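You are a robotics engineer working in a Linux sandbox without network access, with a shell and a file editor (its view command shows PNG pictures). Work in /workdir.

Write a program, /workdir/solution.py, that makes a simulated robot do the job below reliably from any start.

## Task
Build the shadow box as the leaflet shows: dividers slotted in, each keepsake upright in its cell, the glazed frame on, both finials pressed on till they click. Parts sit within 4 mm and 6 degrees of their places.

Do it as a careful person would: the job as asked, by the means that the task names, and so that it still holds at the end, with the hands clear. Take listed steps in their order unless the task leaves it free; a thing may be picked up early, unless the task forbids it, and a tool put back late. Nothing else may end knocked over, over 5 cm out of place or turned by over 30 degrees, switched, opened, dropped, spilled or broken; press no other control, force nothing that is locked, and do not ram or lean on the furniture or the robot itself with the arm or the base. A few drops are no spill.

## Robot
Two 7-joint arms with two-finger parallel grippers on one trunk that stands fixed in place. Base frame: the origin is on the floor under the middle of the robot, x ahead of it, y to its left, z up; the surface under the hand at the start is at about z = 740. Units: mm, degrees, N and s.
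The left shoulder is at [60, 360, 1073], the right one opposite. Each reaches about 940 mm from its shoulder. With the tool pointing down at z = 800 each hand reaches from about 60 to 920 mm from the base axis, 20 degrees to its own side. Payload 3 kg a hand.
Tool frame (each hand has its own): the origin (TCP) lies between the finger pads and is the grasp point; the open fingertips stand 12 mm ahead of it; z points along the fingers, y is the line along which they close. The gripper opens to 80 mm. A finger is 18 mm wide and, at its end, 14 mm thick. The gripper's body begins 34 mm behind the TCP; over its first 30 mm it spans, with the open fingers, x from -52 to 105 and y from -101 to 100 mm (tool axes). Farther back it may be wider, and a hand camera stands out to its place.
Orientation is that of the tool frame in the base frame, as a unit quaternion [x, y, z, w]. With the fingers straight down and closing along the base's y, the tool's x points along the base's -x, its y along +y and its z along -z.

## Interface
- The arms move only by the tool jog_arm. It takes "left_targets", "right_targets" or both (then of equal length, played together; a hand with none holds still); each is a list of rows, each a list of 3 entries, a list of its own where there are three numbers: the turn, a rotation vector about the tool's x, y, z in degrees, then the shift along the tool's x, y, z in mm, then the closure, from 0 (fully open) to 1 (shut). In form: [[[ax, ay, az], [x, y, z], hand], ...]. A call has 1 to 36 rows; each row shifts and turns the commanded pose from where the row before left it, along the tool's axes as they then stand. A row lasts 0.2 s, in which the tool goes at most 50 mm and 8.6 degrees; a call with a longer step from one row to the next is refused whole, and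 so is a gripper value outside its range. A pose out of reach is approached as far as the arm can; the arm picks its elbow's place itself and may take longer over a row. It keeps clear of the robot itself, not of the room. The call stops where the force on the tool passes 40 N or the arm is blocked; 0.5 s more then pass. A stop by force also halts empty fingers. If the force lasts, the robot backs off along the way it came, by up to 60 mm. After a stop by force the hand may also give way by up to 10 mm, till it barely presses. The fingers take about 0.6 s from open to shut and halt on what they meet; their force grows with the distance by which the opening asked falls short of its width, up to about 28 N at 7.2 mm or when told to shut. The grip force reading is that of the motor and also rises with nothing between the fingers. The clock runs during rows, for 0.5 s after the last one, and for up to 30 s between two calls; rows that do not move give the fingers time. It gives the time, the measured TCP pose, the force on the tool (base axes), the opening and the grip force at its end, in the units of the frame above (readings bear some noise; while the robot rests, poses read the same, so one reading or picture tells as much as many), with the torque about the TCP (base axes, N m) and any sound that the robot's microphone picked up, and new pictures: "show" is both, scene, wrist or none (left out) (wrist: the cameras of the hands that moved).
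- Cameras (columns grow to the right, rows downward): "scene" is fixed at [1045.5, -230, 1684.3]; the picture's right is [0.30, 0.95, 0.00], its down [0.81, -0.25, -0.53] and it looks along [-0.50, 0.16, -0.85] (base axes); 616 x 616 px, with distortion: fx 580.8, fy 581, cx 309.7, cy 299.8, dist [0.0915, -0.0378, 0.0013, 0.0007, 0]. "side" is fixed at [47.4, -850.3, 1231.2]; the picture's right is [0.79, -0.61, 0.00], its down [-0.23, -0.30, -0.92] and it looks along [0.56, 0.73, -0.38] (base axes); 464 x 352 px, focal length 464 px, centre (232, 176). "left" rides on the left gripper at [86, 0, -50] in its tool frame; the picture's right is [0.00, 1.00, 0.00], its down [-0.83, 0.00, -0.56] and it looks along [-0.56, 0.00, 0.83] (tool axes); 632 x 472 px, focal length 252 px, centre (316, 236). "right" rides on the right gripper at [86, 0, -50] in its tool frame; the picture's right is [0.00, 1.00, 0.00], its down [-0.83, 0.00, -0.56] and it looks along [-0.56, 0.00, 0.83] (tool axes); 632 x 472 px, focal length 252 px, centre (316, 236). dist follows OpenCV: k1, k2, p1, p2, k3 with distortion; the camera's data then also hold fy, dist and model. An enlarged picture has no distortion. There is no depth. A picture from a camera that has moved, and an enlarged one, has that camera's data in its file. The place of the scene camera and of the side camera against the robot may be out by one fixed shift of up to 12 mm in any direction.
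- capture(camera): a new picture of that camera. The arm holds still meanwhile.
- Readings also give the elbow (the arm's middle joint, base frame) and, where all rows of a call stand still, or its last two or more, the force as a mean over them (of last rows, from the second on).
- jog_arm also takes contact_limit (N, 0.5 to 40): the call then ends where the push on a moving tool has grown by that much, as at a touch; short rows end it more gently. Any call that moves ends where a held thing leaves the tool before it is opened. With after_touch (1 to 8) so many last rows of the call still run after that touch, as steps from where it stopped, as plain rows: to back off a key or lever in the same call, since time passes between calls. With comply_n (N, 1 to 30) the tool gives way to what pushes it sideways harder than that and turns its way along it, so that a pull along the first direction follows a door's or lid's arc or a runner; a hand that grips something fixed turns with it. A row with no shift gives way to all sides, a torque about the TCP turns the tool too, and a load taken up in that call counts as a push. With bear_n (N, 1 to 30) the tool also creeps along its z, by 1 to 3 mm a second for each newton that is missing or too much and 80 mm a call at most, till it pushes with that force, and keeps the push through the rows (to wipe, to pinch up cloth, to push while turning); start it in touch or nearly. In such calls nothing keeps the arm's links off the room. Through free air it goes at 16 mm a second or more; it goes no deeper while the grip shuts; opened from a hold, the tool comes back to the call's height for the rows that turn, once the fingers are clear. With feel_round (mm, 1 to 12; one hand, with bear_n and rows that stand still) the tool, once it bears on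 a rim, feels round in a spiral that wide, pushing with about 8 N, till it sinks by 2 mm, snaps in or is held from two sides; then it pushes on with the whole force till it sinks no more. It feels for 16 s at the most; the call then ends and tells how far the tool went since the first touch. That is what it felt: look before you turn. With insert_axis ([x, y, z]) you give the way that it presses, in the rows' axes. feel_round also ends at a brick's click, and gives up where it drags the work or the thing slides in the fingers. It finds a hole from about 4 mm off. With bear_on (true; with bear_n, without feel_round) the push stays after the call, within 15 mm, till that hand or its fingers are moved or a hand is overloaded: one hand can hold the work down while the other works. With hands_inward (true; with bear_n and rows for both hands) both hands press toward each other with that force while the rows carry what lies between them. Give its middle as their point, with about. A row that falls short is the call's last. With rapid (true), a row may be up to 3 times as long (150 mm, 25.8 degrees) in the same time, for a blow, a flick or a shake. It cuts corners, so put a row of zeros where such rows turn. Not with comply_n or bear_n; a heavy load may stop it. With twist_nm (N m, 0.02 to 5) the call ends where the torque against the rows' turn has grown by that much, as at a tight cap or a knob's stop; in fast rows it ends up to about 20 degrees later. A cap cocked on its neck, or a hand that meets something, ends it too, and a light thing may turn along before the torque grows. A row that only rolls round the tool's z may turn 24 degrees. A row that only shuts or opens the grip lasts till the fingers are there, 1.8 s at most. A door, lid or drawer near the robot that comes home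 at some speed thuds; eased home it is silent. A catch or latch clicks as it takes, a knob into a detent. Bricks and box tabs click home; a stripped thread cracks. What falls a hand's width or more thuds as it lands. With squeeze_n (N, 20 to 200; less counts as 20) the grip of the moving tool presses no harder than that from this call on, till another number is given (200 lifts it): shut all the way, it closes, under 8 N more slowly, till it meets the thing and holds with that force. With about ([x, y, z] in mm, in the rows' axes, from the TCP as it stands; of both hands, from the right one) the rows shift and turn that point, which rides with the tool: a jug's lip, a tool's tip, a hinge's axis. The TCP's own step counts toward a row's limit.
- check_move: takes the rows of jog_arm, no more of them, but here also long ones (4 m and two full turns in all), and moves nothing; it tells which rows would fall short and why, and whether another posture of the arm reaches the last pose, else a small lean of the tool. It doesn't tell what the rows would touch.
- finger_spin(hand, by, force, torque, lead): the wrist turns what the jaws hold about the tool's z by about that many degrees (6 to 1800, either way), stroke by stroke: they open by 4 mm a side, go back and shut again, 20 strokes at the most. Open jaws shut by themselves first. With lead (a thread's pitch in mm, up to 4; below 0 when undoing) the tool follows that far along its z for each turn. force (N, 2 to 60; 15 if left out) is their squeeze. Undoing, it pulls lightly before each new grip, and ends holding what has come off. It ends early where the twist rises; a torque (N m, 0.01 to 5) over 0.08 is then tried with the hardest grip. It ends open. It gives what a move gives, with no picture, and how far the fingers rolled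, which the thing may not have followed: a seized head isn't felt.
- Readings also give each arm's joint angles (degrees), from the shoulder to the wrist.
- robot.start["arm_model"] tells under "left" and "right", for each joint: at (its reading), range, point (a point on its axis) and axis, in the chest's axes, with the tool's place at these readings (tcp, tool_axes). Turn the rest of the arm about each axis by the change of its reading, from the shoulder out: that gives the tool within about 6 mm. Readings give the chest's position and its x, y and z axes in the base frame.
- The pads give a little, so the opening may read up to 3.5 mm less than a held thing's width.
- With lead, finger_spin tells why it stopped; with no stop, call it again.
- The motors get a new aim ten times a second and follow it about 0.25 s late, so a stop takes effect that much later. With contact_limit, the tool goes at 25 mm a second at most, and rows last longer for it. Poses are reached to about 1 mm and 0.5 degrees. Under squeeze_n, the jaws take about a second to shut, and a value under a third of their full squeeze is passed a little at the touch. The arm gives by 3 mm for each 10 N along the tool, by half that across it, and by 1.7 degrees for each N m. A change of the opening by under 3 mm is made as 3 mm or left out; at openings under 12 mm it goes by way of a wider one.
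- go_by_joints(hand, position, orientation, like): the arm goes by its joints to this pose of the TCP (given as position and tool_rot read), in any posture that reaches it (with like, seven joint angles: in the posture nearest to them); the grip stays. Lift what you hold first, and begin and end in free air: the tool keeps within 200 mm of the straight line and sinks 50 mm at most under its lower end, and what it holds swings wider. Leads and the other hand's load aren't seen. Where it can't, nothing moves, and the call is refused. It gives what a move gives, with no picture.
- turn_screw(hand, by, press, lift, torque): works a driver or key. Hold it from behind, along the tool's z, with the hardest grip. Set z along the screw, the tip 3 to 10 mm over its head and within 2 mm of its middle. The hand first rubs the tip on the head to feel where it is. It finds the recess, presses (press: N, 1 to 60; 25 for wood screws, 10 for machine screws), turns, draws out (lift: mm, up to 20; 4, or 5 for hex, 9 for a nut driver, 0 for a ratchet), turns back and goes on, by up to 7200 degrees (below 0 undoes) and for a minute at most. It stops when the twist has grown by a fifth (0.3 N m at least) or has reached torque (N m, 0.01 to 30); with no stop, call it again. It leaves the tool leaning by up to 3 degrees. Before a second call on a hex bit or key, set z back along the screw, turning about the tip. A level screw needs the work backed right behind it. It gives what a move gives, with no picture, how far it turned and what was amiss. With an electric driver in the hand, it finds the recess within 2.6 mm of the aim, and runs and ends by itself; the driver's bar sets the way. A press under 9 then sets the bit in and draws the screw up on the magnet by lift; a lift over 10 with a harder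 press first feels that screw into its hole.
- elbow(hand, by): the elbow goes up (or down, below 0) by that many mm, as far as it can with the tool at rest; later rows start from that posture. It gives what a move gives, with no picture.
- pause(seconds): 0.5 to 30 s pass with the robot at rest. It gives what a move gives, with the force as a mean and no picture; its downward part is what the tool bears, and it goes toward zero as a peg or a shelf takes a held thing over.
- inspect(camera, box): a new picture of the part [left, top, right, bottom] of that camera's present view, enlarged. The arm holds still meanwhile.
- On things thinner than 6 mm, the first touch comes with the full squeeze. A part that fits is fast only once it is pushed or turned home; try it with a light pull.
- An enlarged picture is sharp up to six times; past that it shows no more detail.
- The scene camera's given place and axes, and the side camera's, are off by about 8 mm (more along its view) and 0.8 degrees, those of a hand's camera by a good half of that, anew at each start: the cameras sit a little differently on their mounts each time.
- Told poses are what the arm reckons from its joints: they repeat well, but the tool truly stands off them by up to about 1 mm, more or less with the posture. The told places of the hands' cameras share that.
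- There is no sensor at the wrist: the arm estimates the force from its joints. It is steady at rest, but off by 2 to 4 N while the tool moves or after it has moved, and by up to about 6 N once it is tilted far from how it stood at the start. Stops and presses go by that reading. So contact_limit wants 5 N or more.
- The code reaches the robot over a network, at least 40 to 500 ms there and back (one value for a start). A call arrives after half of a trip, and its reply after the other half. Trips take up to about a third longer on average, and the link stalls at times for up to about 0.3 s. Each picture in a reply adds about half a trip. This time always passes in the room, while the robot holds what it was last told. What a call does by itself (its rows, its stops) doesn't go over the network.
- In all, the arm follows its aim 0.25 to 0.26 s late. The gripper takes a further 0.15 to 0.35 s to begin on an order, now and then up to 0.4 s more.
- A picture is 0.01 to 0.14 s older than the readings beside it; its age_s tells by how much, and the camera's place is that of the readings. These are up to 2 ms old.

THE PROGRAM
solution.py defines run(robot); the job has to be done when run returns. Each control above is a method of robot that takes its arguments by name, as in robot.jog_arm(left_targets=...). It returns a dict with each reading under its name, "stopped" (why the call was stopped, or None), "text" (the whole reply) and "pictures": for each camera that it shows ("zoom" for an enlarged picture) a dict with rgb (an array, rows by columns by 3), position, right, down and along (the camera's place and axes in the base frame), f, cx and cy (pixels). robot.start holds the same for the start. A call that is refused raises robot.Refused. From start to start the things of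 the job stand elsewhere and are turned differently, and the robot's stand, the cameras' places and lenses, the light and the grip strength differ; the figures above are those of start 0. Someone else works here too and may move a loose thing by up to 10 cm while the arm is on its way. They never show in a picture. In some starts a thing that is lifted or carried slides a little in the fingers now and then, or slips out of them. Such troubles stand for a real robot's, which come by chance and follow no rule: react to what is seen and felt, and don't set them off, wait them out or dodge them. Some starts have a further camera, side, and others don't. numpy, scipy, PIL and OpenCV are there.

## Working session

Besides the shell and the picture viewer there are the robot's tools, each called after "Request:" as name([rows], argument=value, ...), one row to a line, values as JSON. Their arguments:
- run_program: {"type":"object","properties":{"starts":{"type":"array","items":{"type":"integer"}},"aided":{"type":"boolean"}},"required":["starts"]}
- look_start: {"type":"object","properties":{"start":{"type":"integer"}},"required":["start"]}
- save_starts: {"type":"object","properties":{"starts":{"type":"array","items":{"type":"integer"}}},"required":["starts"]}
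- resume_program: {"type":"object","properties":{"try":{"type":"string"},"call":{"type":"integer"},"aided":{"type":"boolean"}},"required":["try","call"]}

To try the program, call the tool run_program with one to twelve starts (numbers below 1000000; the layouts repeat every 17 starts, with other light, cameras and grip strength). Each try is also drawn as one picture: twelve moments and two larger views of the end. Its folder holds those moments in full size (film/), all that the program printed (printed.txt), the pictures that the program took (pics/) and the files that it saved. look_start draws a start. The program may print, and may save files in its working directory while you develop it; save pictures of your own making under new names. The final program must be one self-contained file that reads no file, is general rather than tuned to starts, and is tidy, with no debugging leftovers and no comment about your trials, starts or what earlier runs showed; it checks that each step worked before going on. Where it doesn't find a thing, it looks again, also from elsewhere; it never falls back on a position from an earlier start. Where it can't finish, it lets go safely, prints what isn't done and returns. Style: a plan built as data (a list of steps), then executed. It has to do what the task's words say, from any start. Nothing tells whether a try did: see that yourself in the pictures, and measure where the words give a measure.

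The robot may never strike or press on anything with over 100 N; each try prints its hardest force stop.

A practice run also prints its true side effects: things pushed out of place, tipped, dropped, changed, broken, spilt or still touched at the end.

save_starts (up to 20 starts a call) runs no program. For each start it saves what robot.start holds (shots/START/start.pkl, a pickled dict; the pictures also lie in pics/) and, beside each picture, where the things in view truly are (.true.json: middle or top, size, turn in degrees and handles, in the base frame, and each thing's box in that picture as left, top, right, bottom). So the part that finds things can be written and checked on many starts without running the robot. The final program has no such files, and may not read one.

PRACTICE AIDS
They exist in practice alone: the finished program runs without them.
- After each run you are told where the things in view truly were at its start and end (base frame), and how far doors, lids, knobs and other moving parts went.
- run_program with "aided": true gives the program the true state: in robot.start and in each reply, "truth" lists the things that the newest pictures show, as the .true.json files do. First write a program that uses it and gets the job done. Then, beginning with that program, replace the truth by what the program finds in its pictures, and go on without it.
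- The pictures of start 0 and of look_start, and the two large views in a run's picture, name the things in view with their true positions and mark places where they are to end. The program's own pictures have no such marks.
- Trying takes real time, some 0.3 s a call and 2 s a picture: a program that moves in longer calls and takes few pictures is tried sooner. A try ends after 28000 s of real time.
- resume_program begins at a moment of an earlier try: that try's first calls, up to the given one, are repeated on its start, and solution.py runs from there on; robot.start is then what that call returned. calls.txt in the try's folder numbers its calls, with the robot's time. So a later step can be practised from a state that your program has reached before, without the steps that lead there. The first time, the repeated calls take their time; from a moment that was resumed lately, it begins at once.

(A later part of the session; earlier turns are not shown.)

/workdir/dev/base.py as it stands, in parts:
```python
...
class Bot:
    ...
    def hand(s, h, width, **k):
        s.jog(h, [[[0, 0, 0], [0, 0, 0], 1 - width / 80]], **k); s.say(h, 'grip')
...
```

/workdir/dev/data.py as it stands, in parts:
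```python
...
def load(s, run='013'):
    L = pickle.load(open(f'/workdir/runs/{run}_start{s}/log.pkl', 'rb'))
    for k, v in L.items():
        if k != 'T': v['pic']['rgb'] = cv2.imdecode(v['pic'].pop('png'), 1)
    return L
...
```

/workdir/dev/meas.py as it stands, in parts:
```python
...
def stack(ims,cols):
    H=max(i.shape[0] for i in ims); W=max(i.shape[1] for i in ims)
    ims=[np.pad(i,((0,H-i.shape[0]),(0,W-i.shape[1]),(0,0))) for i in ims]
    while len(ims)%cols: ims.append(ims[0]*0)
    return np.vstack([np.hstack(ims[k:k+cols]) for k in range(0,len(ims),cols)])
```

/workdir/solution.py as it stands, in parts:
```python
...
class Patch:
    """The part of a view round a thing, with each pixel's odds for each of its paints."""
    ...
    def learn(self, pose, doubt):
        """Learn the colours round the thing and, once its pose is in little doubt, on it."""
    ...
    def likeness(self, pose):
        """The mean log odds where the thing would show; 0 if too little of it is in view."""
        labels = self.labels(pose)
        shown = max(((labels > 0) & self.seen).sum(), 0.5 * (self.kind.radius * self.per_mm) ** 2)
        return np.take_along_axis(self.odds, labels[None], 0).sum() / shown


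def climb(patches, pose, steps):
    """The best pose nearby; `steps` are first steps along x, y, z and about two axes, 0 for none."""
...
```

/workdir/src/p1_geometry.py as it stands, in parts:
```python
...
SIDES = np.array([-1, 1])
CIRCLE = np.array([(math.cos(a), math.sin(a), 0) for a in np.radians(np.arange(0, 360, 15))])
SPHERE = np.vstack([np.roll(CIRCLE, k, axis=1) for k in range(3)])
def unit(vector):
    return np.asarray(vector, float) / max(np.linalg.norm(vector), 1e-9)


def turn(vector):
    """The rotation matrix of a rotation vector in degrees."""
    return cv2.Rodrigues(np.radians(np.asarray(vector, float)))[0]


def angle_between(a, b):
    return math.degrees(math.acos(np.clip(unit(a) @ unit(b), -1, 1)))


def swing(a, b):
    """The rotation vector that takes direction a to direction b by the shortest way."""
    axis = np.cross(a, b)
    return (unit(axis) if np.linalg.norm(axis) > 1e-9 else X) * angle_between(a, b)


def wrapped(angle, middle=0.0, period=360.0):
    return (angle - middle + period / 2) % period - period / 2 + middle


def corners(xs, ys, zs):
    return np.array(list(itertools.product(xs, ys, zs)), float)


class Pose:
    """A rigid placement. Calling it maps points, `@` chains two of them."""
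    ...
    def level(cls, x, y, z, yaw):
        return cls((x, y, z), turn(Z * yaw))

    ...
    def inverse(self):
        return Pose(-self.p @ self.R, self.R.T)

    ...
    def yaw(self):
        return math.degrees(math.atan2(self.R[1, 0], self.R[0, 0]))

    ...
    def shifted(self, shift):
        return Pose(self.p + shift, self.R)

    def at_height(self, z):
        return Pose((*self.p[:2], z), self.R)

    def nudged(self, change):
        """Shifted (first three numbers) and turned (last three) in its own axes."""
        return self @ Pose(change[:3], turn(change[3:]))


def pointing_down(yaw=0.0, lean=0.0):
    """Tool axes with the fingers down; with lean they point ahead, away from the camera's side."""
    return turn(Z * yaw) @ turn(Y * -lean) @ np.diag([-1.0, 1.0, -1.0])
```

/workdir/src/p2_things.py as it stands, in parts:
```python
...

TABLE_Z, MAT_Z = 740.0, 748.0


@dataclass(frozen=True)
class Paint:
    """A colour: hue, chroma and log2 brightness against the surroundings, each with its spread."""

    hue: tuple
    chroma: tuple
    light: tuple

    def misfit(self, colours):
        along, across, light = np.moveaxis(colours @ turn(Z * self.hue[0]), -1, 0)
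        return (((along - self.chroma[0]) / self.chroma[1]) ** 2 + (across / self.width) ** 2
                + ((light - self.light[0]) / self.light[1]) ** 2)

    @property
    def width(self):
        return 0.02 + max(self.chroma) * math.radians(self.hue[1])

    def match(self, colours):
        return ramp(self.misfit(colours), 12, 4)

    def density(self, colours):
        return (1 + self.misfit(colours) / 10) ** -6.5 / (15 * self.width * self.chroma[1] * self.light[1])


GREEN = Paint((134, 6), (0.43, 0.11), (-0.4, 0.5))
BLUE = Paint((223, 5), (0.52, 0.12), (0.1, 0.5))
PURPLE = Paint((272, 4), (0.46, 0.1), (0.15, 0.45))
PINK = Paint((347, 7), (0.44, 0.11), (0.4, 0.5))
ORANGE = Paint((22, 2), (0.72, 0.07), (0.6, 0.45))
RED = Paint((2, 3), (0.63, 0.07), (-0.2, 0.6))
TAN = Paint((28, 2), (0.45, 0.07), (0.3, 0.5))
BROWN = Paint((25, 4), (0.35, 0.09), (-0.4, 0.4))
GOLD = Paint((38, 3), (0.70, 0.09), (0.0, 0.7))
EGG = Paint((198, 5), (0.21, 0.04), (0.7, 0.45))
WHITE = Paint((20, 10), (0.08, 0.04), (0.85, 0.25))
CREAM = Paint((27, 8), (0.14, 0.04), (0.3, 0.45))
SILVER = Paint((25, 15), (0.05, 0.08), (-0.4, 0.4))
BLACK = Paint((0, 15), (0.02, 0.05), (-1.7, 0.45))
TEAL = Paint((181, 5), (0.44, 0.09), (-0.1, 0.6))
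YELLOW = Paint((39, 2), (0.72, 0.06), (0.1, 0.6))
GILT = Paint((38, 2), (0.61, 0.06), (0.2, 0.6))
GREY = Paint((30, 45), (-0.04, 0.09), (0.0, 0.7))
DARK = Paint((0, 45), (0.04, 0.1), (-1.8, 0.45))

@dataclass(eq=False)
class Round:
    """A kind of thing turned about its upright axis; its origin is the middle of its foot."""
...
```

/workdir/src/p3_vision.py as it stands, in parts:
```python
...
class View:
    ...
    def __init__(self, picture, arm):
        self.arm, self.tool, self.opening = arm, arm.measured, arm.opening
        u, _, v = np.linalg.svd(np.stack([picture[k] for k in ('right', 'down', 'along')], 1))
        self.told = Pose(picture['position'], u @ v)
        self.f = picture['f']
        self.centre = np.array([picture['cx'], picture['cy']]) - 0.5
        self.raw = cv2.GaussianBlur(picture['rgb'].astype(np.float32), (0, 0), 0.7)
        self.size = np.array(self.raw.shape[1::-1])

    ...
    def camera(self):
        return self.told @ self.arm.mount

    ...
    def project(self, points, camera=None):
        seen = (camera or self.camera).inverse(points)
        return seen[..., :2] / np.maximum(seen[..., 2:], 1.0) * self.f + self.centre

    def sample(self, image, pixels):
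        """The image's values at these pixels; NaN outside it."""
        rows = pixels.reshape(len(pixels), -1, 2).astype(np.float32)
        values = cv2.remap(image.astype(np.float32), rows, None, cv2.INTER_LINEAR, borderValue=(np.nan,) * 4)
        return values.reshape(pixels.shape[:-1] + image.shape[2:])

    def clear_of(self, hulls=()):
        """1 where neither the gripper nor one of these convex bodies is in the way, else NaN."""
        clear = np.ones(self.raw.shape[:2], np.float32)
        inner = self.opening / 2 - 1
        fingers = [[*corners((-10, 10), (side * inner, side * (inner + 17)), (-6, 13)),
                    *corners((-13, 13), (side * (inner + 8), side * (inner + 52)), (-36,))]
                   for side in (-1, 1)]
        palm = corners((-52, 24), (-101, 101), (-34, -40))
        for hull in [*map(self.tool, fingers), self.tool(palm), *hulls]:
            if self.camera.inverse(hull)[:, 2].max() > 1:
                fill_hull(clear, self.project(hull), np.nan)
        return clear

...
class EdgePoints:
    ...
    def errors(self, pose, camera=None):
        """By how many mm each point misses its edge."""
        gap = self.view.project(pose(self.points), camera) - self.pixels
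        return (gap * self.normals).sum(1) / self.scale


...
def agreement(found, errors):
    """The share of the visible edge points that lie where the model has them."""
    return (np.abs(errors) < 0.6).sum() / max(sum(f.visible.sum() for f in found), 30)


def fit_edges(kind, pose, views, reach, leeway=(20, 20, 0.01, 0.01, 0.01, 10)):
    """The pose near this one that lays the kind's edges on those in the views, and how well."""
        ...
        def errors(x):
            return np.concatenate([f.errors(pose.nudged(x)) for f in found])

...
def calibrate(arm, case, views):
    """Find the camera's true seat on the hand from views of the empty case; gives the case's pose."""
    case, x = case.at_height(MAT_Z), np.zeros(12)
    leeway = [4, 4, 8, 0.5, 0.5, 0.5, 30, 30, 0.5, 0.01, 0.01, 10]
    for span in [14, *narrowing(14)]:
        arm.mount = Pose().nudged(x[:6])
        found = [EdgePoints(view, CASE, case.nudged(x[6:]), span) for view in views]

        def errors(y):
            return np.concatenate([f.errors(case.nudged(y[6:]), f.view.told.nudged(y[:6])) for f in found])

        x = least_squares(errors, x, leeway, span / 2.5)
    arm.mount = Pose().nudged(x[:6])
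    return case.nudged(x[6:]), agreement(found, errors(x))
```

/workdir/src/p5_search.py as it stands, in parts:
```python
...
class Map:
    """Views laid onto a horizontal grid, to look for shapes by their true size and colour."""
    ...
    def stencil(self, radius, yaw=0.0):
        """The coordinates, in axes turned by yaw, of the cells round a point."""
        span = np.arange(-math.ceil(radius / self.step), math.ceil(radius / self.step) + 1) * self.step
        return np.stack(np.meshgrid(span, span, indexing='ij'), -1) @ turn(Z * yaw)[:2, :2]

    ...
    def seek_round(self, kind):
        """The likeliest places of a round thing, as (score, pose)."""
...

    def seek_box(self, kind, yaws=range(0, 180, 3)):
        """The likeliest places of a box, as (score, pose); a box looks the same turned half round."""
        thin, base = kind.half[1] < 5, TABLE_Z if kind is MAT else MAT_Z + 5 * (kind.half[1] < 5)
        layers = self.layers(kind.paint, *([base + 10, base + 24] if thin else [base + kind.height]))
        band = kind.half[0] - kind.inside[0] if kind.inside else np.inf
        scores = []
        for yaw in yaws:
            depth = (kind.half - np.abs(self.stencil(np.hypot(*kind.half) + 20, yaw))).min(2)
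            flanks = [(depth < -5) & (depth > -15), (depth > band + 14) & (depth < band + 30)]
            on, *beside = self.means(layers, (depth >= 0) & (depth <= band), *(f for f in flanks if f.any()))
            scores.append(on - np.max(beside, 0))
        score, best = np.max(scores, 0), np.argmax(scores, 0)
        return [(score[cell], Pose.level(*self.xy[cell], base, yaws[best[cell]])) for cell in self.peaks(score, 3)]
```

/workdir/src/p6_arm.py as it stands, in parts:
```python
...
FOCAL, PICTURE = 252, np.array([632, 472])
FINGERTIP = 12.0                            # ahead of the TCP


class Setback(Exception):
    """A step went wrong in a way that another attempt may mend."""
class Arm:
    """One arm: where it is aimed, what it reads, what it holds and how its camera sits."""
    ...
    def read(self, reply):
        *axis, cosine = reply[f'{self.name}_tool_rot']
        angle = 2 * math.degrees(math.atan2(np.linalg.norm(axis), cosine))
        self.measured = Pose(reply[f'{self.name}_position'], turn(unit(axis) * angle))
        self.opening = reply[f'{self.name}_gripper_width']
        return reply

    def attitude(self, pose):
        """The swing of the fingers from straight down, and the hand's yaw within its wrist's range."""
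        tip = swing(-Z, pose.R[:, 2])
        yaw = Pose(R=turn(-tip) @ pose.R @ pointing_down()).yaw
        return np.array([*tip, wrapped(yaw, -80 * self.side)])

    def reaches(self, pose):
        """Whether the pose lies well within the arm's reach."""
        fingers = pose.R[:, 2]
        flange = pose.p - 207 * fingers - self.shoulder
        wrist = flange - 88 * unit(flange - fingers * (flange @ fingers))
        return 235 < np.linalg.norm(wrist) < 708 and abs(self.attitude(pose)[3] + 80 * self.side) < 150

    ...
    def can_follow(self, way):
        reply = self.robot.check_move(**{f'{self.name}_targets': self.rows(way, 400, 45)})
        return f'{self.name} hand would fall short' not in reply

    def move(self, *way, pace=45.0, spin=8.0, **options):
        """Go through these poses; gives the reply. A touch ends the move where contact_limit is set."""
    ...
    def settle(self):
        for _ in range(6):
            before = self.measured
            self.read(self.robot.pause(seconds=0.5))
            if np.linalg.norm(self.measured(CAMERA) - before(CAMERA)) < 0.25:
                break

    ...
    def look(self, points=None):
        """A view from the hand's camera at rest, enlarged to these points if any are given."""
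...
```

Request:
run_program(starts=[12])

```text
start 12: the program ran to its end; ended at 117 s after 51 calls; force stops 0; side effects: none; picture: runs/014_start12/film.png
truly, at the start (base frame, mm): shadow box case middle [500.0, 0.0, 774.0], turned -90.0 degrees; long teal divider middle [494.0, 270.0, 766.0], turned -90.0 degrees; short yellow divider middle [562.0, 270.0, 766.0], turned -90.0 degrees; long teal divider middle [528.0, 270.0, 766.0], turned -90.0 degrees; short yellow divider middle [596.0, 270.0, 766.0], turned -90.0 degrees; red cotton reel middle [287.0, 45.0, 760.0], turned -84.0 degrees; white watch face middle [310.0, 122.0, 753.0], turned -96.0 degrees; tiny green ink bottle middle [507.0, 431.0, 756.0], turned 13.0 degrees; orange toadstool middle [373.0, 396.0, 761.0], turned 35.0 degrees; pink cast rose middle [308.0, -95.0, 757.0], turned -170.0 degrees; blue thimble middle [318.0, 263.0, 759.0], turned 176.0 degrees; gold cog middle [357.0, 314.0, 754.0], turned -165.0 degrees; purple china knob middle [411.0, 183.0, 759.0], turned -5.0 degrees; small brown nest middle [569.0, 403.0, 760.0], turned 20.0 degrees; glazed gold frame middle [510.0, -275.0, 754.0], turned -90.0 degrees; black finial middle [355.0, 0.0, 756.0], turned 108.0 degrees
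truly, at the end (base frame, mm): shadow box case middle [500.0, 0.0, 774.0], turned -90.0 degrees; long teal divider middle [494.0, 270.0, 766.0], turned -90.0 degrees; short yellow divider middle [562.0, 270.0, 766.0], turned -90.0 degrees; long teal divider middle [528.0, 270.0, 766.0], turned -90.0 degrees; short yellow divider middle [596.0, 270.0, 766.0], turned -90.0 degrees; red cotton reel middle [287.0, 45.0, 760.0], turned -84.0 degrees; white watch face middle [310.0, 122.0, 753.0], turned -96.0 degrees; tiny green ink bottle middle [507.0, 431.0, 756.0], turned 13.0 degrees; orange toadstool middle [373.0, 396.0, 761.0], turned 35.0 degrees; pink cast rose middle [308.0, -95.0, 757.0], turned -170.0 degrees; blue thimble middle [318.0, 263.0, 759.0], turned 176.0 degrees; gold cog middle [357.0, 314.0, 754.0], turned -165.0 degrees; purple china knob middle [411.0, 183.0, 759.0], turned -5.0 degrees; small brown nest middle [569.0, 403.0, 760.0], turned 20.0 degrees; glazed gold frame middle [510.0, -275.0, 754.0], turned -90.0 degrees; black finial middle [368.0, -344.0, 756.0], turned -104.0 degrees
[[0.0, 1.0, 0.0], [-0.83, 0.0, -0.56], [-0.56, 0.0, 0.83]]
0 True True [ 730.5 -379.8  752.5] stopped in row 32 (right hand) [0.6, -0.4, -0.5] [-0.17, 0.37, 0.14] 180
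25 True True [ 729.2 -381.5  755. ] stopped in row 31 (right hand) [4.0, -0.6, -0.7] [0.14, 0.52, 0.34] 155
35 True True [ 730.3 -379.8  755.3] stopped in row 31 (right hand) [2.0, 0.1, -0.5] [-0.11, 0.29, 0.23] 145
45 True True [ 729.8 -380.3  772.9] stopped in row 25 (right hand) [3.0, 0.1, -0.5] [-0.23, 0.5, 0.49] 135
55 True True [ 730.  -380.4  790.5] stopped in row 19 (right hand) [2.2, -1.1, -1.3] [0.01, 0.27, 0.22] 125
-35 True False [ 730.2 -380.4  755.3] stopped in row 31 (right hand) [1.4, -1.3, -2.3] [0.12, 0.33, 0.35] 145
-45 True False [ 730.  -379.6  754.9] stopped in row 31 (right hand) [1.5, -1.2, -2.3] [0.07, 0.36, 0.25] 135
-55 True False [ 730.1 -380.6  756.7] stopped in row 30 (right hand) [2.8, -0.3, -2.5] [0.25, 0.37, 0.39] 125
-65 True False [ 729.7 -378.9  768.3] stopped in row 26 (right hand) [3.0, -1.4, -1.6] [0.28, 0.29, 0.46] 115
-75 True False [ 730.1 -379.8  778.5] stopped in row 23 (right hand) [2.4, -0.8, -1.4] [0.17, 0.23, 0.21] 105
```

```bash
cd /workdir; python - <<'E'
s=open('src/p2_things.py').read()
a=s.index("@dataclass(eq=False)\nclass Round")
s=s[:a]+'''@dataclass(frozen=True)
class Grip:
    """A way to hold a thing: the tool's pose in the thing's axes, and the width between the pads."""

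    pose: Pose
    width: float
    cost: float


@dataclass(eq=False)
class Round:
    """A kind of thing turned about its upright axis; its origin is the middle of its foot."""

    name: str
    hold: tuple         # height of the fingertips, and its width there, when held from above
    waist: tuple        # height and width of the part by which it is held when it lies
    marks: list         # (paint, radius, height) of discs that tell it from afar
    layers: list        # (paint, outline as (radius, height) pairs) of convex layers, lowest first

    def __post_init__(self):
        self.rings = [np.vstack([CIRCLE * r + Z * z for r, z in outline]) for _, outline in self.layers]
        self.layer_heights = np.array([ring[:, 2].mean() for ring in self.rings])
        self.points, self.solids = np.vstack(self.rings), []
        self.height = self.points[:, 2].max()
        self.middle = Z * self.height / 2
        self.radius = np.linalg.norm(self.points - self.middle, axis=1).max()
        self.turns = [Pose.level(0, 0, 0, yaw) for yaw in range(0, 360, 15)]
        self.grips = [self.grip(self.hold[0] + 3 + abs(lean) / 12, self.hold[1], lean, 3, abs(lean) / 3)
                      for lean in (0, 8, -8, 16, -16, 24, -24)]
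        self.turning_grips = [self.grip(*self.waist, side * lean, 6, 0)
                              for lean in range(30, 180, 8) for side in SIDES]

    @staticmethod
    def grip(height, width, lean, depth, cost):
        R = pointing_down(0, lean)
        return Grip(Pose(Z * height - R[:, 2] * (FINGERTIP - depth), R), width, cost)

    def lying(self, middle, axis):
        """The pose that puts its middle there and its upright axis along `axis`."""
        R = turn(Z * heading(axis)) @ turn(Y * angle_between(axis, Z))
        return Pose(middle - R @ self.middle, R)


@dataclass(eq=False)
class Box:
    """A kind of rectangular thing; its origin is the middle of its underside, x its long way."""

    name: str
    paint: Paint
    tint: tuple             # weights of red, green and blue by which it stands out
    outside: tuple          # half length, half width and the two heights of the edges that show
    inside: tuple = None    # the same for its hollow
    studs: tuple = ()       # tops of what sticks out of it
    grips: tuple = ()

    def __post_init__(self):
        self.half, self.height = np.array(self.outside[:2]), self.outside[3]
        self.middle = Z * self.height / 2
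        self.turns = [Pose(), Pose.level(0, 0, 0, 180)]
        (x, y), heights = self.half, (0, self.height)
        self.hull = corners(x * SIDES, y * SIDES, heights)
        self.solids = [self.hull]
        if self.inside:
            self.solids = [corners(side * np.array(xs), side * np.array(ys), heights) for side in SIDES
                           for xs, ys in (((-x, x), (self.inside[1], y)), ((self.inside[0], x), (-y, y)))]
        rims = [np.linspace(a, b, math.ceil(np.linalg.norm(a - b) / 4) + 1)
                for solid in self.solids for a, b in solid[1::2][[[0, 1], [1, 3], [3, 2], [2, 0]]]]
        self.points = np.vstack([*rims, *(CIRCLE * 3 + stud for stud in self.studs), self.hull])


DIVIDER_GRIPS = sorted((Grip(Pose((x, 0, 25), pointing_down(yaw, lean)), 4, abs(x) / 6 + abs(lean) / 2)
                        for x in (0, 16, -16, 56, -56) for yaw in (0, 180) for lean in (0, 10, -10, 20, -20)),
                       key=lambda grip: grip.cost)
FRAME_GRIPS = [Grip(Pose((x, y, 16.8), pointing_down(yaw + flip)), 16, cost)
               for x, y, yaw, cost in ((0, 91, 0, 0), (103, 0, 90, 12)) for flip in (0, 180)]
RING = np.array([0, 105.5, 4])

MAT = Box('mat', GREY, (-1, 0, 1), (420, 170, 8, 8))
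RACK = Box('rack', BROWN, (1, 0, -1), (65, 70, 0, 16))
CASE = Box('case', DARK, (-0.33, -0.33, -0.33), (108.6, 96.65, 0.5, 34), (96.7, 84.8, 6.7, 33.8),
           studs=((-103, 0, 53), (103, 0, 53), RING))
FRAME = Box('glazed frame', GILT, (0.5, 0.5, -1), (111, 99, 12, 12), (95, 83, 12, 12), grips=FRAME_GRIPS)
LONG_DIVIDER = Box('long divider', TEAL, (-1, 0.5, 0.5), (100, 2, 0, 27), grips=DIVIDER_GRIPS)
SHORT_DIVIDER = Box('short divider', YELLOW, (0.3, 0.7, -1), (88, 2, 0, 27), grips=DIVIDER_GRIPS)

BOTTLE = Round('ink bottle', (17.5, 15), (7, 27), [(GREEN, 12, 12)],
               [(GREEN, [(13.3, 0), (13.5, 13.5), (7, 17)]), (GREEN, [(7.3, 17), (7, 25)])])
WATCH = Round('watch face', (4.5, 36), (5, 36), [(WHITE, 16, 11)],
              [(SILVER, [(17.8, 0), (18, 9), (17, 11)]), (WHITE, [(16.3, 11)])])
REEL = Round('cotton reel', (18, 28), (12.5, 28), [(RED, 13, 4), (TAN, 13, 25)],
             [(TAN, [(14, 0), (14, 3)]), (RED, [(12.7, 3), (12.7, 22)]), (TAN, [(14, 22), (14, 25)])])
THIMBLE = Round('thimble', (9, 19), (9, 21), [(BLUE, 10, 10)], [(BLUE, [(10.5, 0), (9, 16), (5, 22)])])
ROSE = Round('rose', (5, 34), (9, 34), [(PINK, 15, 12)], [(PINK, [(13, 1), (17, 10), (16, 14), (10, 17.5)])])
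TOADSTOOL = Round('toadstool', (11, 33), (14, 33), [(ORANGE, 15, 17)],
                  [(CREAM, [(13, 0), (11.5, 3)]), (CREAM, [(7, 3), (7, 11)]),
                   (ORANGE, [(7, 11), (15.5, 12), (16.5, 16), (13, 22.5), (6, 26)])])
NEST = Round('nest', (15, 16), (8, 38), [(EGG, 7, 19), (BROWN, 18, 10)],
             [(BROWN, [(15, 0), (19, 5), (18.5, 12.5)]), (EGG, [(8, 14), (8, 20), (4, 24)])])
KNOB = Round('china knob', (10, 30), (13.5, 30), [(PURPLE, 14, 15)],
             [(GOLD, [(11, 0), (11, 2), (6, 3)]), (GOLD, [(6, 3), (6, 9)]),
              (PURPLE, [(6, 9), (15, 10), (15, 17.5), (8, 22), (4, 23)])])
COG = Round('cog', (5.5, 16), (2, 37), [(GOLD, 16, 5)],
            [(GOLD, [(17.5, 0), (17.5, 4)]), (GOLD, [(7.5, 4), (7.5, 12)]), (GOLD, [(4, 12)])])
FINIAL = Round('finial', (3.5, 15), (5, 15), [(BLACK, 7.5, 7)],
               [(BLACK, [(7.5, 0), (7.5, 8), (6, 13), (2, 17)])])


# ---------------------------------------------------------------- the plan


@dataclass(frozen=True)
class Step:
    """One step of the leaflet. The place is in the case's axes: x from peg to peg, y to the ring."""

    action: str
    kind: object
    x: float
    y: float
    z: float
    yaw: float = 0

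    @property
    def place(self):
        return Pose.level(self.x, self.y, self.z, self.yaw)

    def __str__(self):
        return f'{self.kind.name} at ({self.x}, {self.y}) in the case'


PLAN = [
    Step('slot_in', LONG_DIVIDER, 0, 29, 6),
    Step('slot_in', LONG_DIVIDER, 0, -29, 6),
    Step('slot_in', SHORT_DIVIDER, 33, 0, 6, 90),
    Step('slot_in', SHORT_DIVIDER, -33, 0, 6, 90),
    Step('stand_in', BOTTLE, 66, 58, 6),
    Step('stand_in', WATCH, 0, 58, 6),
    Step('stand_in', REEL, -66, 58, 6),
    Step('stand_in', THIMBLE, 66, 0, 6),
    Step('stand_in', ROSE, 0, 0, 6),
    Step('stand_in', TOADSTOOL, -66, 0, 6),
    Step('stand_in', NEST, 66, -58, 6),
    Step('stand_in', KNOB, 0, -58, 6),
    Step('stand_in', COG, -66, -58, 6),
    Step('lay_on', FRAME, 0, 0, 34),
    Step('press_on', FINIAL, 103, 0, 46.5),
    Step('press_on', FINIAL, -103, 0, 46.5),
]


'''
s=s.replace("TABLE_Z, MAT_Z = 740.0, 748.0\n","TABLE_Z, MAT_Z, RACK_Z = 740.0, 748.0, 753.0\nFINGERTIP = 12.0    # ahead of the TCP\n")
open('src/p2_things.py','w').write(s)
s=open('src/p1_geometry.py').read()
s=s.replace('''def swing(a, b):''','''def heading(vector):
    return math.degrees(math.atan2(vector[1], vector[0]))


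def swing(a, b):''').replace("return math.degrees(math.atan2(self.R[1, 0], self.R[0, 0]))","return heading(self.R[:, 0])")
open('src/p1_geometry.py','w').write(s)
s=open('src/p6_arm.py').read()
s=s.replace("FINGERTIP = 12.0                            # ahead of the TCP\n","")
s=s.replace('''    def attitude(self''','''    def load(self):
        """The convex parts of what it holds, in the base frame."""
        if not self.held:
            return []
        return [(self.measured @ self.in_hand)(part) for part in self.held.kind.solids or [self.held.kind.points]]

    def attitude(self''')
open('src/p6_arm.py','w').write(s)
s=open('src/p3_vision.py').read()
s=s.replace("self.arm, self.tool, self.opening = arm, arm.measured, arm.opening","self.arm, self.tool, self.opening, self.load = arm, arm.measured, arm.opening, arm.load()")
s=s.replace("self.tool(palm), *hulls]","self.tool(palm), *self.load, *hulls]")
open('src/p3_vision.py','w').write(s)
s=open('src/p5_search.py').read()
s=s.replace("""        thin, base = kind.half[1] < 5, TABLE_Z if kind is MAT else MAT_Z + 5 * (kind.half[1] < 5)
        layers = self.layers(kind.paint, *([base + 10, base + 24] if thin else [base + kind.height]))
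""","""        heights = (10, 24) if kind.grips is DIVIDER_GRIPS else (kind.height,)
        layers = self.layers(kind.paint, *(base + height for height in heights))
""").replace("def seek_box(self, kind, yaws","def seek_box(self, kind, base, yaws")
s=s.replace("""            depth = (kind.half - np.abs(self.stencil(np.hypot(*kind.half) + 20, yaw))).min(2)
            flanks = [(depth < -5) & (depth > -15), (depth > band + 14) & (depth < band + 30)]
""","""            along, across = np.moveaxis(kind.half - np.abs(self.stencil(np.hypot(*kind.half) + 20, yaw)), 2, 0)
            depth = np.minimum(along, across)
            flanks = [(np.abs(along + 10) < 5) & (across >= 0), (np.abs(across + 10) < 5) & (along >= 0),
                      np.abs(depth - band - 22) < 8]
""")
open('src/p5_search.py','w').write(s)
E
cat > src/p7_scene.py <<'E'


# ---------------------------------------------------------------- what stands where


@dataclass(eq=False)
class Thing:
    kind: object
    pose: Pose = None       # None while its whereabouts are unknown
    place: Pose = None      # in the case's axes, once it is built in
    seen_by: Arm = None

    @property
    def middle(self):
        return self.pose(self.kind.middle)


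def hand_boxes(opening):
    """The hand as boxes (low and high corner) in tool axes: fingers, palm, camera, wrist."""
    gap = opening / 2
    fingers = [((-9, gap, z), (9, gap + thick, end)) for z, end, thick in
               ((-6, FINGERTIP, 14.5), (-12, -6, 18), (-19, -12, 23), (-26, -19, 28), (-36, -26, 45))]
    mirrored = [((x0, -y1, z0), (x1, -y0, z1)) for (x0, y0, z0), (x1, y1, z1) in fingers]
    body = [((-26, -101, -110), (26, 101, -36)), ((-52, -45, -110), (0, 45, -43)),
            ((0, -45, -110), (98, 45, -50)), ((-55, -55, -260), (55, 55, -110))]
    return np.array(fingers + mirrored + body, float)


def box_corners(boxes):
    return np.stack([boxes[:, i, [0, 1, 2]] for i in itertools.product((0, 1), repeat=3)], 1).reshape(-1, 3)


def distance_to(boxes, points):
    """The least distance from the points to the boxes; below zero if one lies inside."""
    beyond = np.maximum(boxes[:, None, 0] - points, points - boxes[:, None, 1])
    outside = np.sqrt((np.maximum(beyond, 0) ** 2).sum(2))
    return np.where(outside > 0, outside, beyond.max(2)).min(initial=50.0)


class Scene:
    """The mat and the things on and round it, as far as they have been seen."""

    def __init__(self):
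        self.mat = None
        self.case, self.rack = Thing(CASE), Thing(RACK)
        self.parts = [Thing(step.kind) for step in PLAN]

    def known(self, but=None):
        return [t for t in (self.case, self.rack, *self.parts) if t.pose is not None and t is not but]

    def obstacles(self, but=None):
        return np.vstack([thing.pose(thing.kind.points) for thing in self.known(but)])

    def hiding(self, thing, eye):
        """The walls and bars that stand between the eye and the thing."""
        hulls = []
        for other in self.known(thing):
            middle, seen_from = other.pose.inverse([thing.middle, eye])
            for solid in other.kind.solids:
                nearest = np.clip(middle, solid.min(0), solid.max(0))
                if (seen_from - nearest) @ (nearest - middle) > 0:
                    hulls.append(other.pose(solid))
        return hulls

    def move_case(self, pose):
        self.case.pose = pose
        for part in self.parts:
            if part.place:
                part.pose = pose @ part.place

    def ground(self, points):
        on_mat = (np.abs(self.mat.inverse(points)[..., :2]) < MAT.half + 1).all(-1)
        return np.where(on_mat, MAT_Z, TABLE_Z)

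    def room(self, tool, opening, obstacles):
        """How far the hand stays from the obstacles, the table, the leaflet and the table's ends."""
        boxes = hand_boxes(opening)
        outline = tool(box_corners(boxes))
        left, near, up = self.mat.inverse(outline).T
        leaflet = np.where(np.abs(left) < 250, MAT.half[1] + 8 + 0.55 * up + near, np.inf)
        least = min((outline[:, 2] - self.ground(outline)).min(), leaflet.min(), 580 - np.abs(left).max())
        if least < 0:
            return least
        points = tool.inverse(obstacles)
        close = (np.abs(points - (23, 0, -60)) < (85, 111, 82)).all(1)
        return min(least, distance_to(boxes, points[close]))

    def free_spots(self, thing, near):
        """A few roomy spots on the mat, the nearer to a point the better."""
        grid = corners(range(-380, 381, 20), range(-90, 131, 20), (MAT.height,))
        spots = self.mat(grid)
        gaps = np.array([np.linalg.norm(self.obstacles(thing)[:, :2] - spot[:2], axis=1).min() for spot in spots])
        for other in self.known(thing):
            if other.kind.solids:
                gaps[(np.abs(other.pose.inverse(spots)[:, :2]) < other.kind.half).all(1)] = 0
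        merit = np.where(gaps > 32, np.minimum(gaps, 70) - 0.2 * np.linalg.norm(spots - near, axis=1), -np.inf)
        chosen = []
        while len(chosen) < 4 and np.isfinite(merit.max()):
            chosen.append(spots[merit.argmax()])
            merit[np.linalg.norm(spots - chosen[-1], axis=1) < 60] = -np.inf
        return chosen


# ---------------------------------------------------------------- choosing grips


@dataclass
class Transfer:
    """A way to take a thing and set it down elsewhere."""

    cost: float
    arm: Arm
    grip: Grip
    opening: float      # on the way to the thing
    pick: Pose          # of the tool
    put: Pose           # of the tool
    drop: float         # how far the thing falls because the fingers can't follow it down


class Planner:
    """Weighs the grips of one thing against the arms' reach and the room for the hand."""

    RELEASE = 3.0   # by how much the fingers open to let go

    def __init__(self, scene, thing):
        self.scene, self.thing, self.obstacles = scene, thing, scene.obstacles(thing)

    @staticmethod
    def strain(arm, tool):
        """The cost of an awkward pose; infinite if it is out of reach or deep in the other arm's half."""
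        if tool.R[2, 2] > -0.5 or tool.p[1] * arm.side < -260 or not arm.reaches(tool):
            return np.inf
        *tip, yaw = arm.attitude(tool)
        return np.linalg.norm(tip) / 12 + abs(yaw) / 50 + max(0, -tool.p[1] * arm.side) / 50

    def picks(self, arm, grip):
        kind = self.thing.kind
        if distance_to(hand_boxes(grip.width + 2), grip.pose.inverse(kind.points)) < 0:
            return
        for symmetry in kind.turns:
            tool = self.thing.pose @ symmetry @ grip.pose
            strain = self.strain(arm, tool)
            for spare in (14, 9, 5) if strain < np.inf else ():
                room = self.scene.room(tool, grip.width + spare, self.obstacles)
                if room > 1:
                    yield strain + 2 * max(0, 4 - room) + (14 - spare), tool, grip.width + spare
                    break

    def puts(self, arm, grip, goals, drops):
        for cost, goal in goals:
            tool = goal @ grip.pose
            strain = self.strain(arm, tool)
            for drop in drops if strain < np.inf else ():
                room = self.scene.room(tool.shifted(Z * drop), grip.width + self.RELEASE, self.obstacles)
                if room > 0.8:
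                    yield cost + strain + drop + 2 * max(0, 3 - room) * (drop == 0), tool.shifted(Z * drop), drop
                    break

    def best(self, arms, grips, goals, drops=(0,)):
        """The cheapest transfer to one of the goals, given as (cost, pose), that an arm can follow."""
        found = []
        for grip, arm in itertools.product(grips, arms):
            if len(found) > 20 and grip.cost > min(transfer.cost for transfer in found):
                break
            picks = sorted(self.picks(arm, grip), key=lambda pick: pick[0])[:3]
            puts = sorted(self.puts(arm, grip, goals, drops), key=lambda put: put[0])[:3] if picks else []
            for (first, pick, opening), (second, put, drop) in itertools.product(picks, puts):
                roll = abs(arm.attitude(put)[3] - arm.attitude(pick)[3])
                cost = grip.cost + first + second + roll / 100 + 2 * (arm is not self.thing.seen_by)
                found.append(Transfer(cost, arm, grip, opening, pick, put, drop))
        found.sort(key=lambda transfer: transfer.cost)
        return found
E
cat > src/p8_looking.py <<'E'


# ---------------------------------------------------------------- moving about and looking


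def stance(ahead, aside, up, lean, yaw=0):
    """Where the tool stands to look at something, relative to that."""
    return Pose.level(0, 0, 0, yaw) @ Pose((ahead, aside, up), pointing_down(0, lean))


OVERVIEW = [stance(70, 0, 200, -15)]
ROUND_STANCES = [stance(0, 75, 100, 0), stance(35, 0, 120, -15), stance(0, -75, 100, 0)]
DIVIDER_STANCES = [stance(50, 30, 150, -15), stance(50, -30, 150, -15)]
FRAME_STANCES = [stance(40, 40, 180, -10), stance(40, -40, 180, -10)]
CALIBRATION = [(-28, 0, 195, 0, -45), (25, 0, 190, -15, 0), (-70, 0, 175, 18, 0), (-8, 0, 182, 0, 60),
               (-15, 0, 200, 0, 125)]


class Surveyor:
    """Moves the hands over the table and keeps the scene up to date from what they see."""

    def __init__(self, robot):
        self.arms = [Arm(robot, 'left'), Arm(robot, 'right')]
        self.scene = Scene()

    # ------------------------------------------------------------ travel

    def aloft(self, arm, pose):
        """The pose raised, if need be, till the hand and what it holds clear all that stands."""
        outline = [pose(box_corners(hand_boxes(arm.width)))]
        if arm.held:
            outline.append((pose @ arm.in_hand)(arm.held.kind.points))
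        highest = self.scene.obstacles(arm.held)[:, 2].max() if self.scene.known() else MAT_Z + 60
        return pose.shifted(Z * max(0, highest + 9 - np.vstack(outline)[:, 2].min()))

    def way(self, arm, goal, start=None):
        start = start or arm.aim
        return [self.aloft(arm, start), self.aloft(arm, goal), goal]

    def go(self, arm, *way, **options):
        """A move that is to meet nothing."""
        reply = arm.move(*way, **options)
        if reply['stopped']:
            raise Setback(reply['stopped'])

    def park(self, arm):
        rest = Pose((430, 400 * arm.side, 1000), pointing_down())
        if np.linalg.norm(arm.aim.p - rest.p) > 20:
            self.go(arm, *self.way(arm, rest))

    def make_way_for(self, arm):
        for other in self.arms:
            if other is not arm:
                self.park(other)

    def travel(self, arm, goal, **options):
        self.make_way_for(arm)
        self.go(arm, *self.way(arm, goal), **options)
        arm.settle()
        if np.linalg.norm(arm.measured.p - goal.p) > 6:
            arm.aim = arm.measured
            raise Setback(f'the {arm.name} hand fell short')

    # ------------------------------------------------------------ looking

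    def vantages(self, arm, target, stances, yaw=0):
        """The stances round the target that the arm can take, tipped toward or from it as need be."""
        axis = unit(np.cross(Z, target - arm.shoulder))
        obstacles = self.scene.obstacles(arm.held) if self.scene.known() else np.zeros((0, 3))
        poses = []
        for one in stances:
            tipped = (Pose(target, turn(axis * tip) @ turn(Z * yaw)) @ one for tip in (0, -8, 8, -16, 16, -24, 24))
            poses += itertools.islice((pose for pose in tipped if arm.reaches(pose) and
                                       self.scene.room(pose, 80, obstacles) > 15), 1)
        return poses

    def views(self, arm, poses, points=None):
        views = []
        for pose in poses:
            if not arm.held:
                arm.width = 80
            self.travel(arm, pose)
            views.append(arm.look(points))
        return views

    def views_of(self, target, stances, yaws=(0,), points=None, arms=None):
        """Views of the target from as many of the stances as one hand can take."""
        arms = arms or sorted(self.arms, key=lambda arm: -arm.side * target[1])
        choices = [(arm, self.vantages(arm, target, stances, yaw)) for arm in arms for yaw in yaws]
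        for arm, poses in sorted(choices, key=lambda choice: -len(choice[1])):
            if poses and arm.can_follow([self.aloft(arm, arm.aim), *poses]):
                return self.views(arm, poses, points)
        return []

    def sweep(self, shift=0):
        """Views of the whole mat and its surroundings."""
        spots = [(side * (across + shift), along + shift) for side in SIDES
                 for across, along in ((380, 110), (380, -70), (120, -70), (120, 110))]
        return [view for spot in spots for view in self.views_of(self.scene.mat((*spot, 8)), OVERVIEW)]

    def chart(self, views, masked):
        """A map of the mat and the table beside it, blind to the masked things."""
        extent = self.scene.mat(corners((-570, 570), (-180, 270), (0,)))
        hulls = []
        for thing in masked:
            points = thing.kind.hull if thing.kind.solids else thing.kind.points
            hulls.append(thing.pose(points + 4 * np.sign(points - thing.kind.middle)))
        return Map(views, extent.min(0), extent.max(0), 2, hulls)

    # ------------------------------------------------------------ first bearings

    def get_bearings(self):
        for shift in (0, 70, -50):
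            try:
                views = self.find_mat(shift)
                self.find_case(views)
                self.scene.mat = fit_edges(MAT, self.scene.mat, views, 14)[0]
                self.find_parts(self.sweep() + views)
                return
            except Setback as setback:
                reason = setback
        raise reason

    def find_mat(self, shift):
        """Find the mat, and take its grey for each camera's white balance."""
        views = []
        for arm in self.arms:
            poses = [Pose((460 + shift, y * arm.side, 1020), pointing_down(0, -15)) for y in (340, 110)]
            views += self.views(arm, poses)
        score, mat = Map(views, (200, -650), (950, 650), 5).seek_box(MAT, TABLE_Z, range(84, 97, 3))[0]
        if score < 0.3:
            raise Setback('the mat was not found')
        points = mat(corners(range(-400, 401, 8), range(-150, 151, 8), (MAT.height,)))
        for arm in self.arms:
            colours = np.vstack([view.sample(view.raw * view.clear_of()[..., None], view.project(points))
                                 for view in views if view.arm is arm])
            arm.white_balance = 1 / np.nanmedian(colours / (colours.mean(1, keepdims=True) + 1e-3), 0)
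        self.scene.mat = mat
        return views

    def find_case(self, views):
        """Find the case, calibrate both cameras on it, and tell by its ring which way it faces."""
        case = self.chart(views, []).seek_box(CASE, MAT_Z)[0][1]
        close_views = []
        for arm in reversed(self.arms):
            stances = [stance(*numbers, -arm.side * yaw) for *numbers, yaw in CALIBRATION]
            own = self.views(arm, self.vantages(arm, case(CASE.middle), stances), case(CASE.hull * 1.25))
            guesses = [case @ Pose.level(0, 0, 0, yaw) for yaw in (0, 90)]
            case, quality, arm.mount = max((calibrate(arm, guess, own) for guess in guesses), key=lambda fit: fit[1])
            if quality < 0.65 or len(own) < 4:
                arm.mount = Pose()
                raise Setback(f'the {arm.name} camera did not make out the case')
            close_views += own
        ends = [case @ symmetry for symmetry in CASE.turns]
        gold = []
        for end in ends:
            ring = end(RING + CIRCLE[:13] * 8.5)
            gold.append(max(np.nan_to_num(view.sample(GOLD.match(view.colours(250)), view.project(ring))).mean()
                            for view in close_views))
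        if abs(gold[0] - gold[1]) < 0.15:
            raise Setback('the ring of the case was not found')
        self.scene.case.pose = ends[np.argmax(gold)].at_height(MAT_Z)

    def find_parts(self, views):
        scene = self.scene
        for kinds in ([FRAME], [LONG_DIVIDER, SHORT_DIVIDER]):
            chart = self.chart(views, scene.known())
            for part in scene.parts:
                if part.kind in kinds:
                    self.assign(part, chart)
        dividers = [part.pose for part in scene.known() if part.kind.grips is DIVIDER_GRIPS]
        if dividers:
            scene.rack.pose = Pose(np.mean([pose.p for pose in dividers], 0), dividers[0].R).at_height(MAT_Z)
        chart = self.chart(views, scene.known())
        for part in scene.parts:
            if isinstance(part.kind, Round):
                self.assign(part, chart)

    def assign(self, thing, chart, avoid=()):
        """Put the thing at the likeliest place on the map that is not spoken for."""
        kind = thing.kind
        if isinstance(kind, Round):
            candidates = chart.seek_round(kind)
        else:
            candidates = chart.seek_box(kind, RACK_Z if kind.grips is DIVIDER_GRIPS else MAT_Z)
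        taken = [other.middle for other in self.scene.known(thing) if other.kind in (kind, WATCH, REEL, NEST)]
        for score, pose in candidates:
            if score > 0.12 and all(np.linalg.norm((pose.p - spot)[:2]) > 16 for spot in (*taken, *avoid)):
                if thing is self.scene.case:
                    pose = Pose.level(*pose.p, wrapped(pose.yaw, thing.pose.yaw, 180))
                thing.pose = pose
                return True
        return False

    # ------------------------------------------------------------ one thing

    def examine(self, thing, arms=None):
        """Fix the thing's pose from close by; if it is not where it was, look ever farther round."""
        empty = []
        for attempt in range(6):
            if thing.pose is not None:
                if self.look_closely(thing, 40 * (attempt % 3), arms):
                    return
                empty.append(thing.middle)
            if attempt < 2 and empty:
                views = self.views_of(empty[0], [stance(70, aside, 200, -15) for aside in (-70, 70)], arms=arms)
            else:
                views = [] if arms else self.sweep(20 * (attempt - 3))
            masked = [other for other in self.scene.known(thing)
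                      if thing is not self.scene.case and (attempt % 2 == 0 or other is not self.scene.case)]
            if views:
                self.assign(thing, self.chart(views, masked), empty[1:])
        raise Setback(f'the {thing.kind.name} was not found')

    def look_closely(self, thing, yaw, arms):
        kind = thing.kind
        if isinstance(kind, Round):
            views = self.views_of(thing.middle, ROUND_STANCES, (yaw, -yaw), thing.middle + SPHERE * 38)
        else:
            slim = kind.grips is DIVIDER_GRIPS
            yaws = sorted((wrapped(thing.pose.yaw + flip) for flip in (0, 180)), key=abs) if slim else (yaw, -yaw)
            views = self.views_of(thing.middle, DIVIDER_STANCES if slim else FRAME_STANCES, yaws,
                                  thing.pose(kind.hull + 20 * np.sign(kind.hull - kind.middle)), arms)
        if len(views) < 2:
            return False
        pose = self.fit_round(thing, views) if isinstance(kind, Round) else self.fit_box(thing, views)
        if pose is None:
            return False
        thing.pose, thing.seen_by = pose, views[0].arm
        if thing is self.scene.case:
            self.scene.move_case(pose)
        return True

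    def patches(self, thing, views, reach):
        return [Patch(view, thing.kind, thing.pose, reach, self.scene.hiding(thing, view.camera.p))
                for view in views]

    def fit_round(self, thing, views):
        kind = thing.kind
        patches = self.patches(thing, views, 12)
        pose = fit_round(patches, thing.pose, 12)
        if np.median([patch.likeness(pose) for patch in patches]) < 1.2:
            return None
        middle = pose(kind.middle)
        ground = self.scene.ground(middle + CIRCLE * kind.radius)
        if pose.tilt < 9 or (kind is FINIAL and pose.tilt < 55 and np.ptp(ground) == 0):
            pose = climb(patches, kind.lying(middle, Z), (0.5, 0.5, 0.5, 0, 0))
        return kind.lying(pose(kind.middle), pose.R[:, 2])

    @staticmethod
    def fit_box(thing, views):
        pose, quality = fit_edges(thing.kind, thing.pose, views, 14)
        return pose if quality > 0.4 else None
E
python - <<'E'
s=open('/workdir/src/p3_vision.py').read()
s=s.replace('''    arm.mount = Pose().nudged(x[:6])
    return case.nudged(x[6:]), agreement(found, errors(x))''','''    return case.nudged(x[6:]), agreement(found, errors(x)), Pose().nudged(x[:6])''')
s=s.replace('''"""Find the camera's true seat on the hand from views of the empty case; gives the case's pose."""''','''"""From views of the empty case: its pose, how well that fits, and the camera's seat on the hand."""''')
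open('/workdir/src/p3_vision.py','w').write(s)
E
cat > src/p9_build.py <<'E'


# ---------------------------------------------------------------- building

ATTEMPTS = 9    # moves and checks that one step may take
TOUCH = 7       # N at which a hand that feels its way stops


class Builder(Surveyor):
    """Carries out the steps. Each action moves the work on by one stage and tells if it is done."""

    def carry_out(self, step):
        goal = (self.scene.case.pose @ step.place).p
        free = [part for part in self.scene.parts if part.kind is step.kind and not part.place]
        thing = min(free, key=lambda part: np.linalg.norm(part.middle - goal) if part.pose else np.inf)
        reason = 'it did not come to rest in its place'
        for _ in range(ATTEMPTS):
            try:
                self.examine(thing)
                if getattr(self, step.action)(thing, step.place):
                    thing.place = self.scene.case.pose.inverse @ thing.pose
                    return
            except Setback as setback:
                reason = str(setback)
                self.let_go()
        raise Setback(reason)

    # ------------------------------------------------------------ the leaflet's actions

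    def slot_in(self, divider, place):
        aside, above, tilt = self.misplacement(divider, place)
        if aside < 3 and above < 2.5:
            return True
        self.transfer(divider, place)
        return False

    def stand_in(self, keepsake, place):
        aside, above, tilt = self.misplacement(keepsake, place)
        if aside < 2.5 and above < 3 and tilt < 12:
            return True
        self.transfer(keepsake, place)
        return False

    def lay_on(self, frame, place):
        aside, above, tilt = self.misplacement(frame, place)
        if aside < 3 and above < 2.5:
            return True
        self.transfer(frame, place)
        return False

    def press_on(self, finial, place):
        aside, above, tilt = self.misplacement(finial, place)
        if aside < 3 and above < 2.5:
            return True
        self.transfer(finial, place)
        return False

    def misplacement(self, thing, place):
        """By how much the thing is beside and above its place, and how far it is tilted."""
        goal, kind = self.scene.case.pose @ place, thing.kind
        points = kind.hull if kind.solids else kind.middle[None]
        offsets = min(((thing.pose @ symmetry)(points) - goal(points) for symmetry in kind.turns),
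                      key=np.linalg.norm)
        return np.linalg.norm(offsets[:, :2], axis=1).max(), np.abs(offsets[:, 2]).max(), thing.pose.tilt

    # ------------------------------------------------------------ taking and setting down

    def choose(self, transfers):
        """The first of these transfers whose whole way the arm can follow."""
        for transfer in transfers[:30]:
            arm = transfer.arm
            self.make_way_for(arm)
            if arm.can_follow(self.way(arm, transfer.pick) + self.way(arm, transfer.put, transfer.pick)):
                return transfer
        return None

    def transfer(self, thing, place):
        """Bring the thing to its place, or else to a spot from where that can be done."""
        kind, planner = thing.kind, Planner(self.scene, thing)
        goal = self.scene.case.pose @ place
        if thing.pose.tilt > 45:
            return self.set_aside(thing, planner, kind.turning_grips, range(0, 111, 10), thing.middle)
        drops = np.arange(0, 28, 1.5) if isinstance(kind, Round) else (0,)
        transfer = self.choose(planner.best(self.arms, kind.grips, [(0, goal @ t) for t in kind.turns], drops))
        if not transfer:
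            return self.set_aside(thing, planner, kind.grips, (0,), (goal.p[0] - 150, goal.p[1] / 2, MAT_Z))
        arm = transfer.arm
        in_case = self.scene.case.pose.inverse @ transfer.put @ transfer.grip.pose.inverse
        self.pick_up(thing, transfer)
        self.carry(arm, self.aloft(arm, self.scene.case.pose @ in_case @ arm.in_hand.inverse))
        self.check_case(arm)
        put = self.scene.case.pose @ in_case @ arm.in_hand.inverse
        self.set_down(arm, put, transfer)
        thing.pose = thing.pose.shifted(-Z * transfer.drop)

    def set_aside(self, thing, planner, grips, tilts, near):
        """Set the thing on a free spot of the mat, as nearly upright as can be."""
        kind, goals = thing.kind, []
        for rank, spot in enumerate(self.scene.free_spots(thing, near)):
            for tilt in {side * tilt for tilt in tilts for side in SIDES}:
                for symmetry in kind.turns[::2]:
                    pose = symmetry @ Pose(R=turn(Y * tilt))
                    resting = spot - Z * pose(kind.points)[:, 2].min() - pose(kind.middle) * (1, 1, 0)
                    goals.append((2 * rank + abs(tilt), pose.shifted(resting)))
        transfer = self.choose(planner.best(self.arms, grips, goals))
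        if not transfer:
            raise Setback(f'no hand can get at the {kind.name}')
        self.pick_up(thing, transfer)
        put = transfer.put @ transfer.grip.pose.inverse @ transfer.arm.in_hand.inverse
        self.carry(transfer.arm, self.aloft(transfer.arm, put))
        self.set_down(transfer.arm, put, transfer)

    def align(self, arm, goal):
        """Go to the goal and take out what the arm reads as its error; gives the aim's offset."""
        self.go(arm, goal)
        for _ in range(3):
            arm.settle()
            error = arm.measured.inverse @ goal
            if np.linalg.norm(error(SPHERE * 60) - SPHERE * 60, axis=1).max() < 0.5:
                break
            self.go(arm, arm.aim @ error)

    def pick_up(self, thing, transfer):
        arm, pick = transfer.arm, transfer.pick
        back = -pick.R[:, 2]
        over = ((thing.pose(thing.kind.points) - pick.p) @ back).max() + FINGERTIP + 8
        arm.width = transfer.opening
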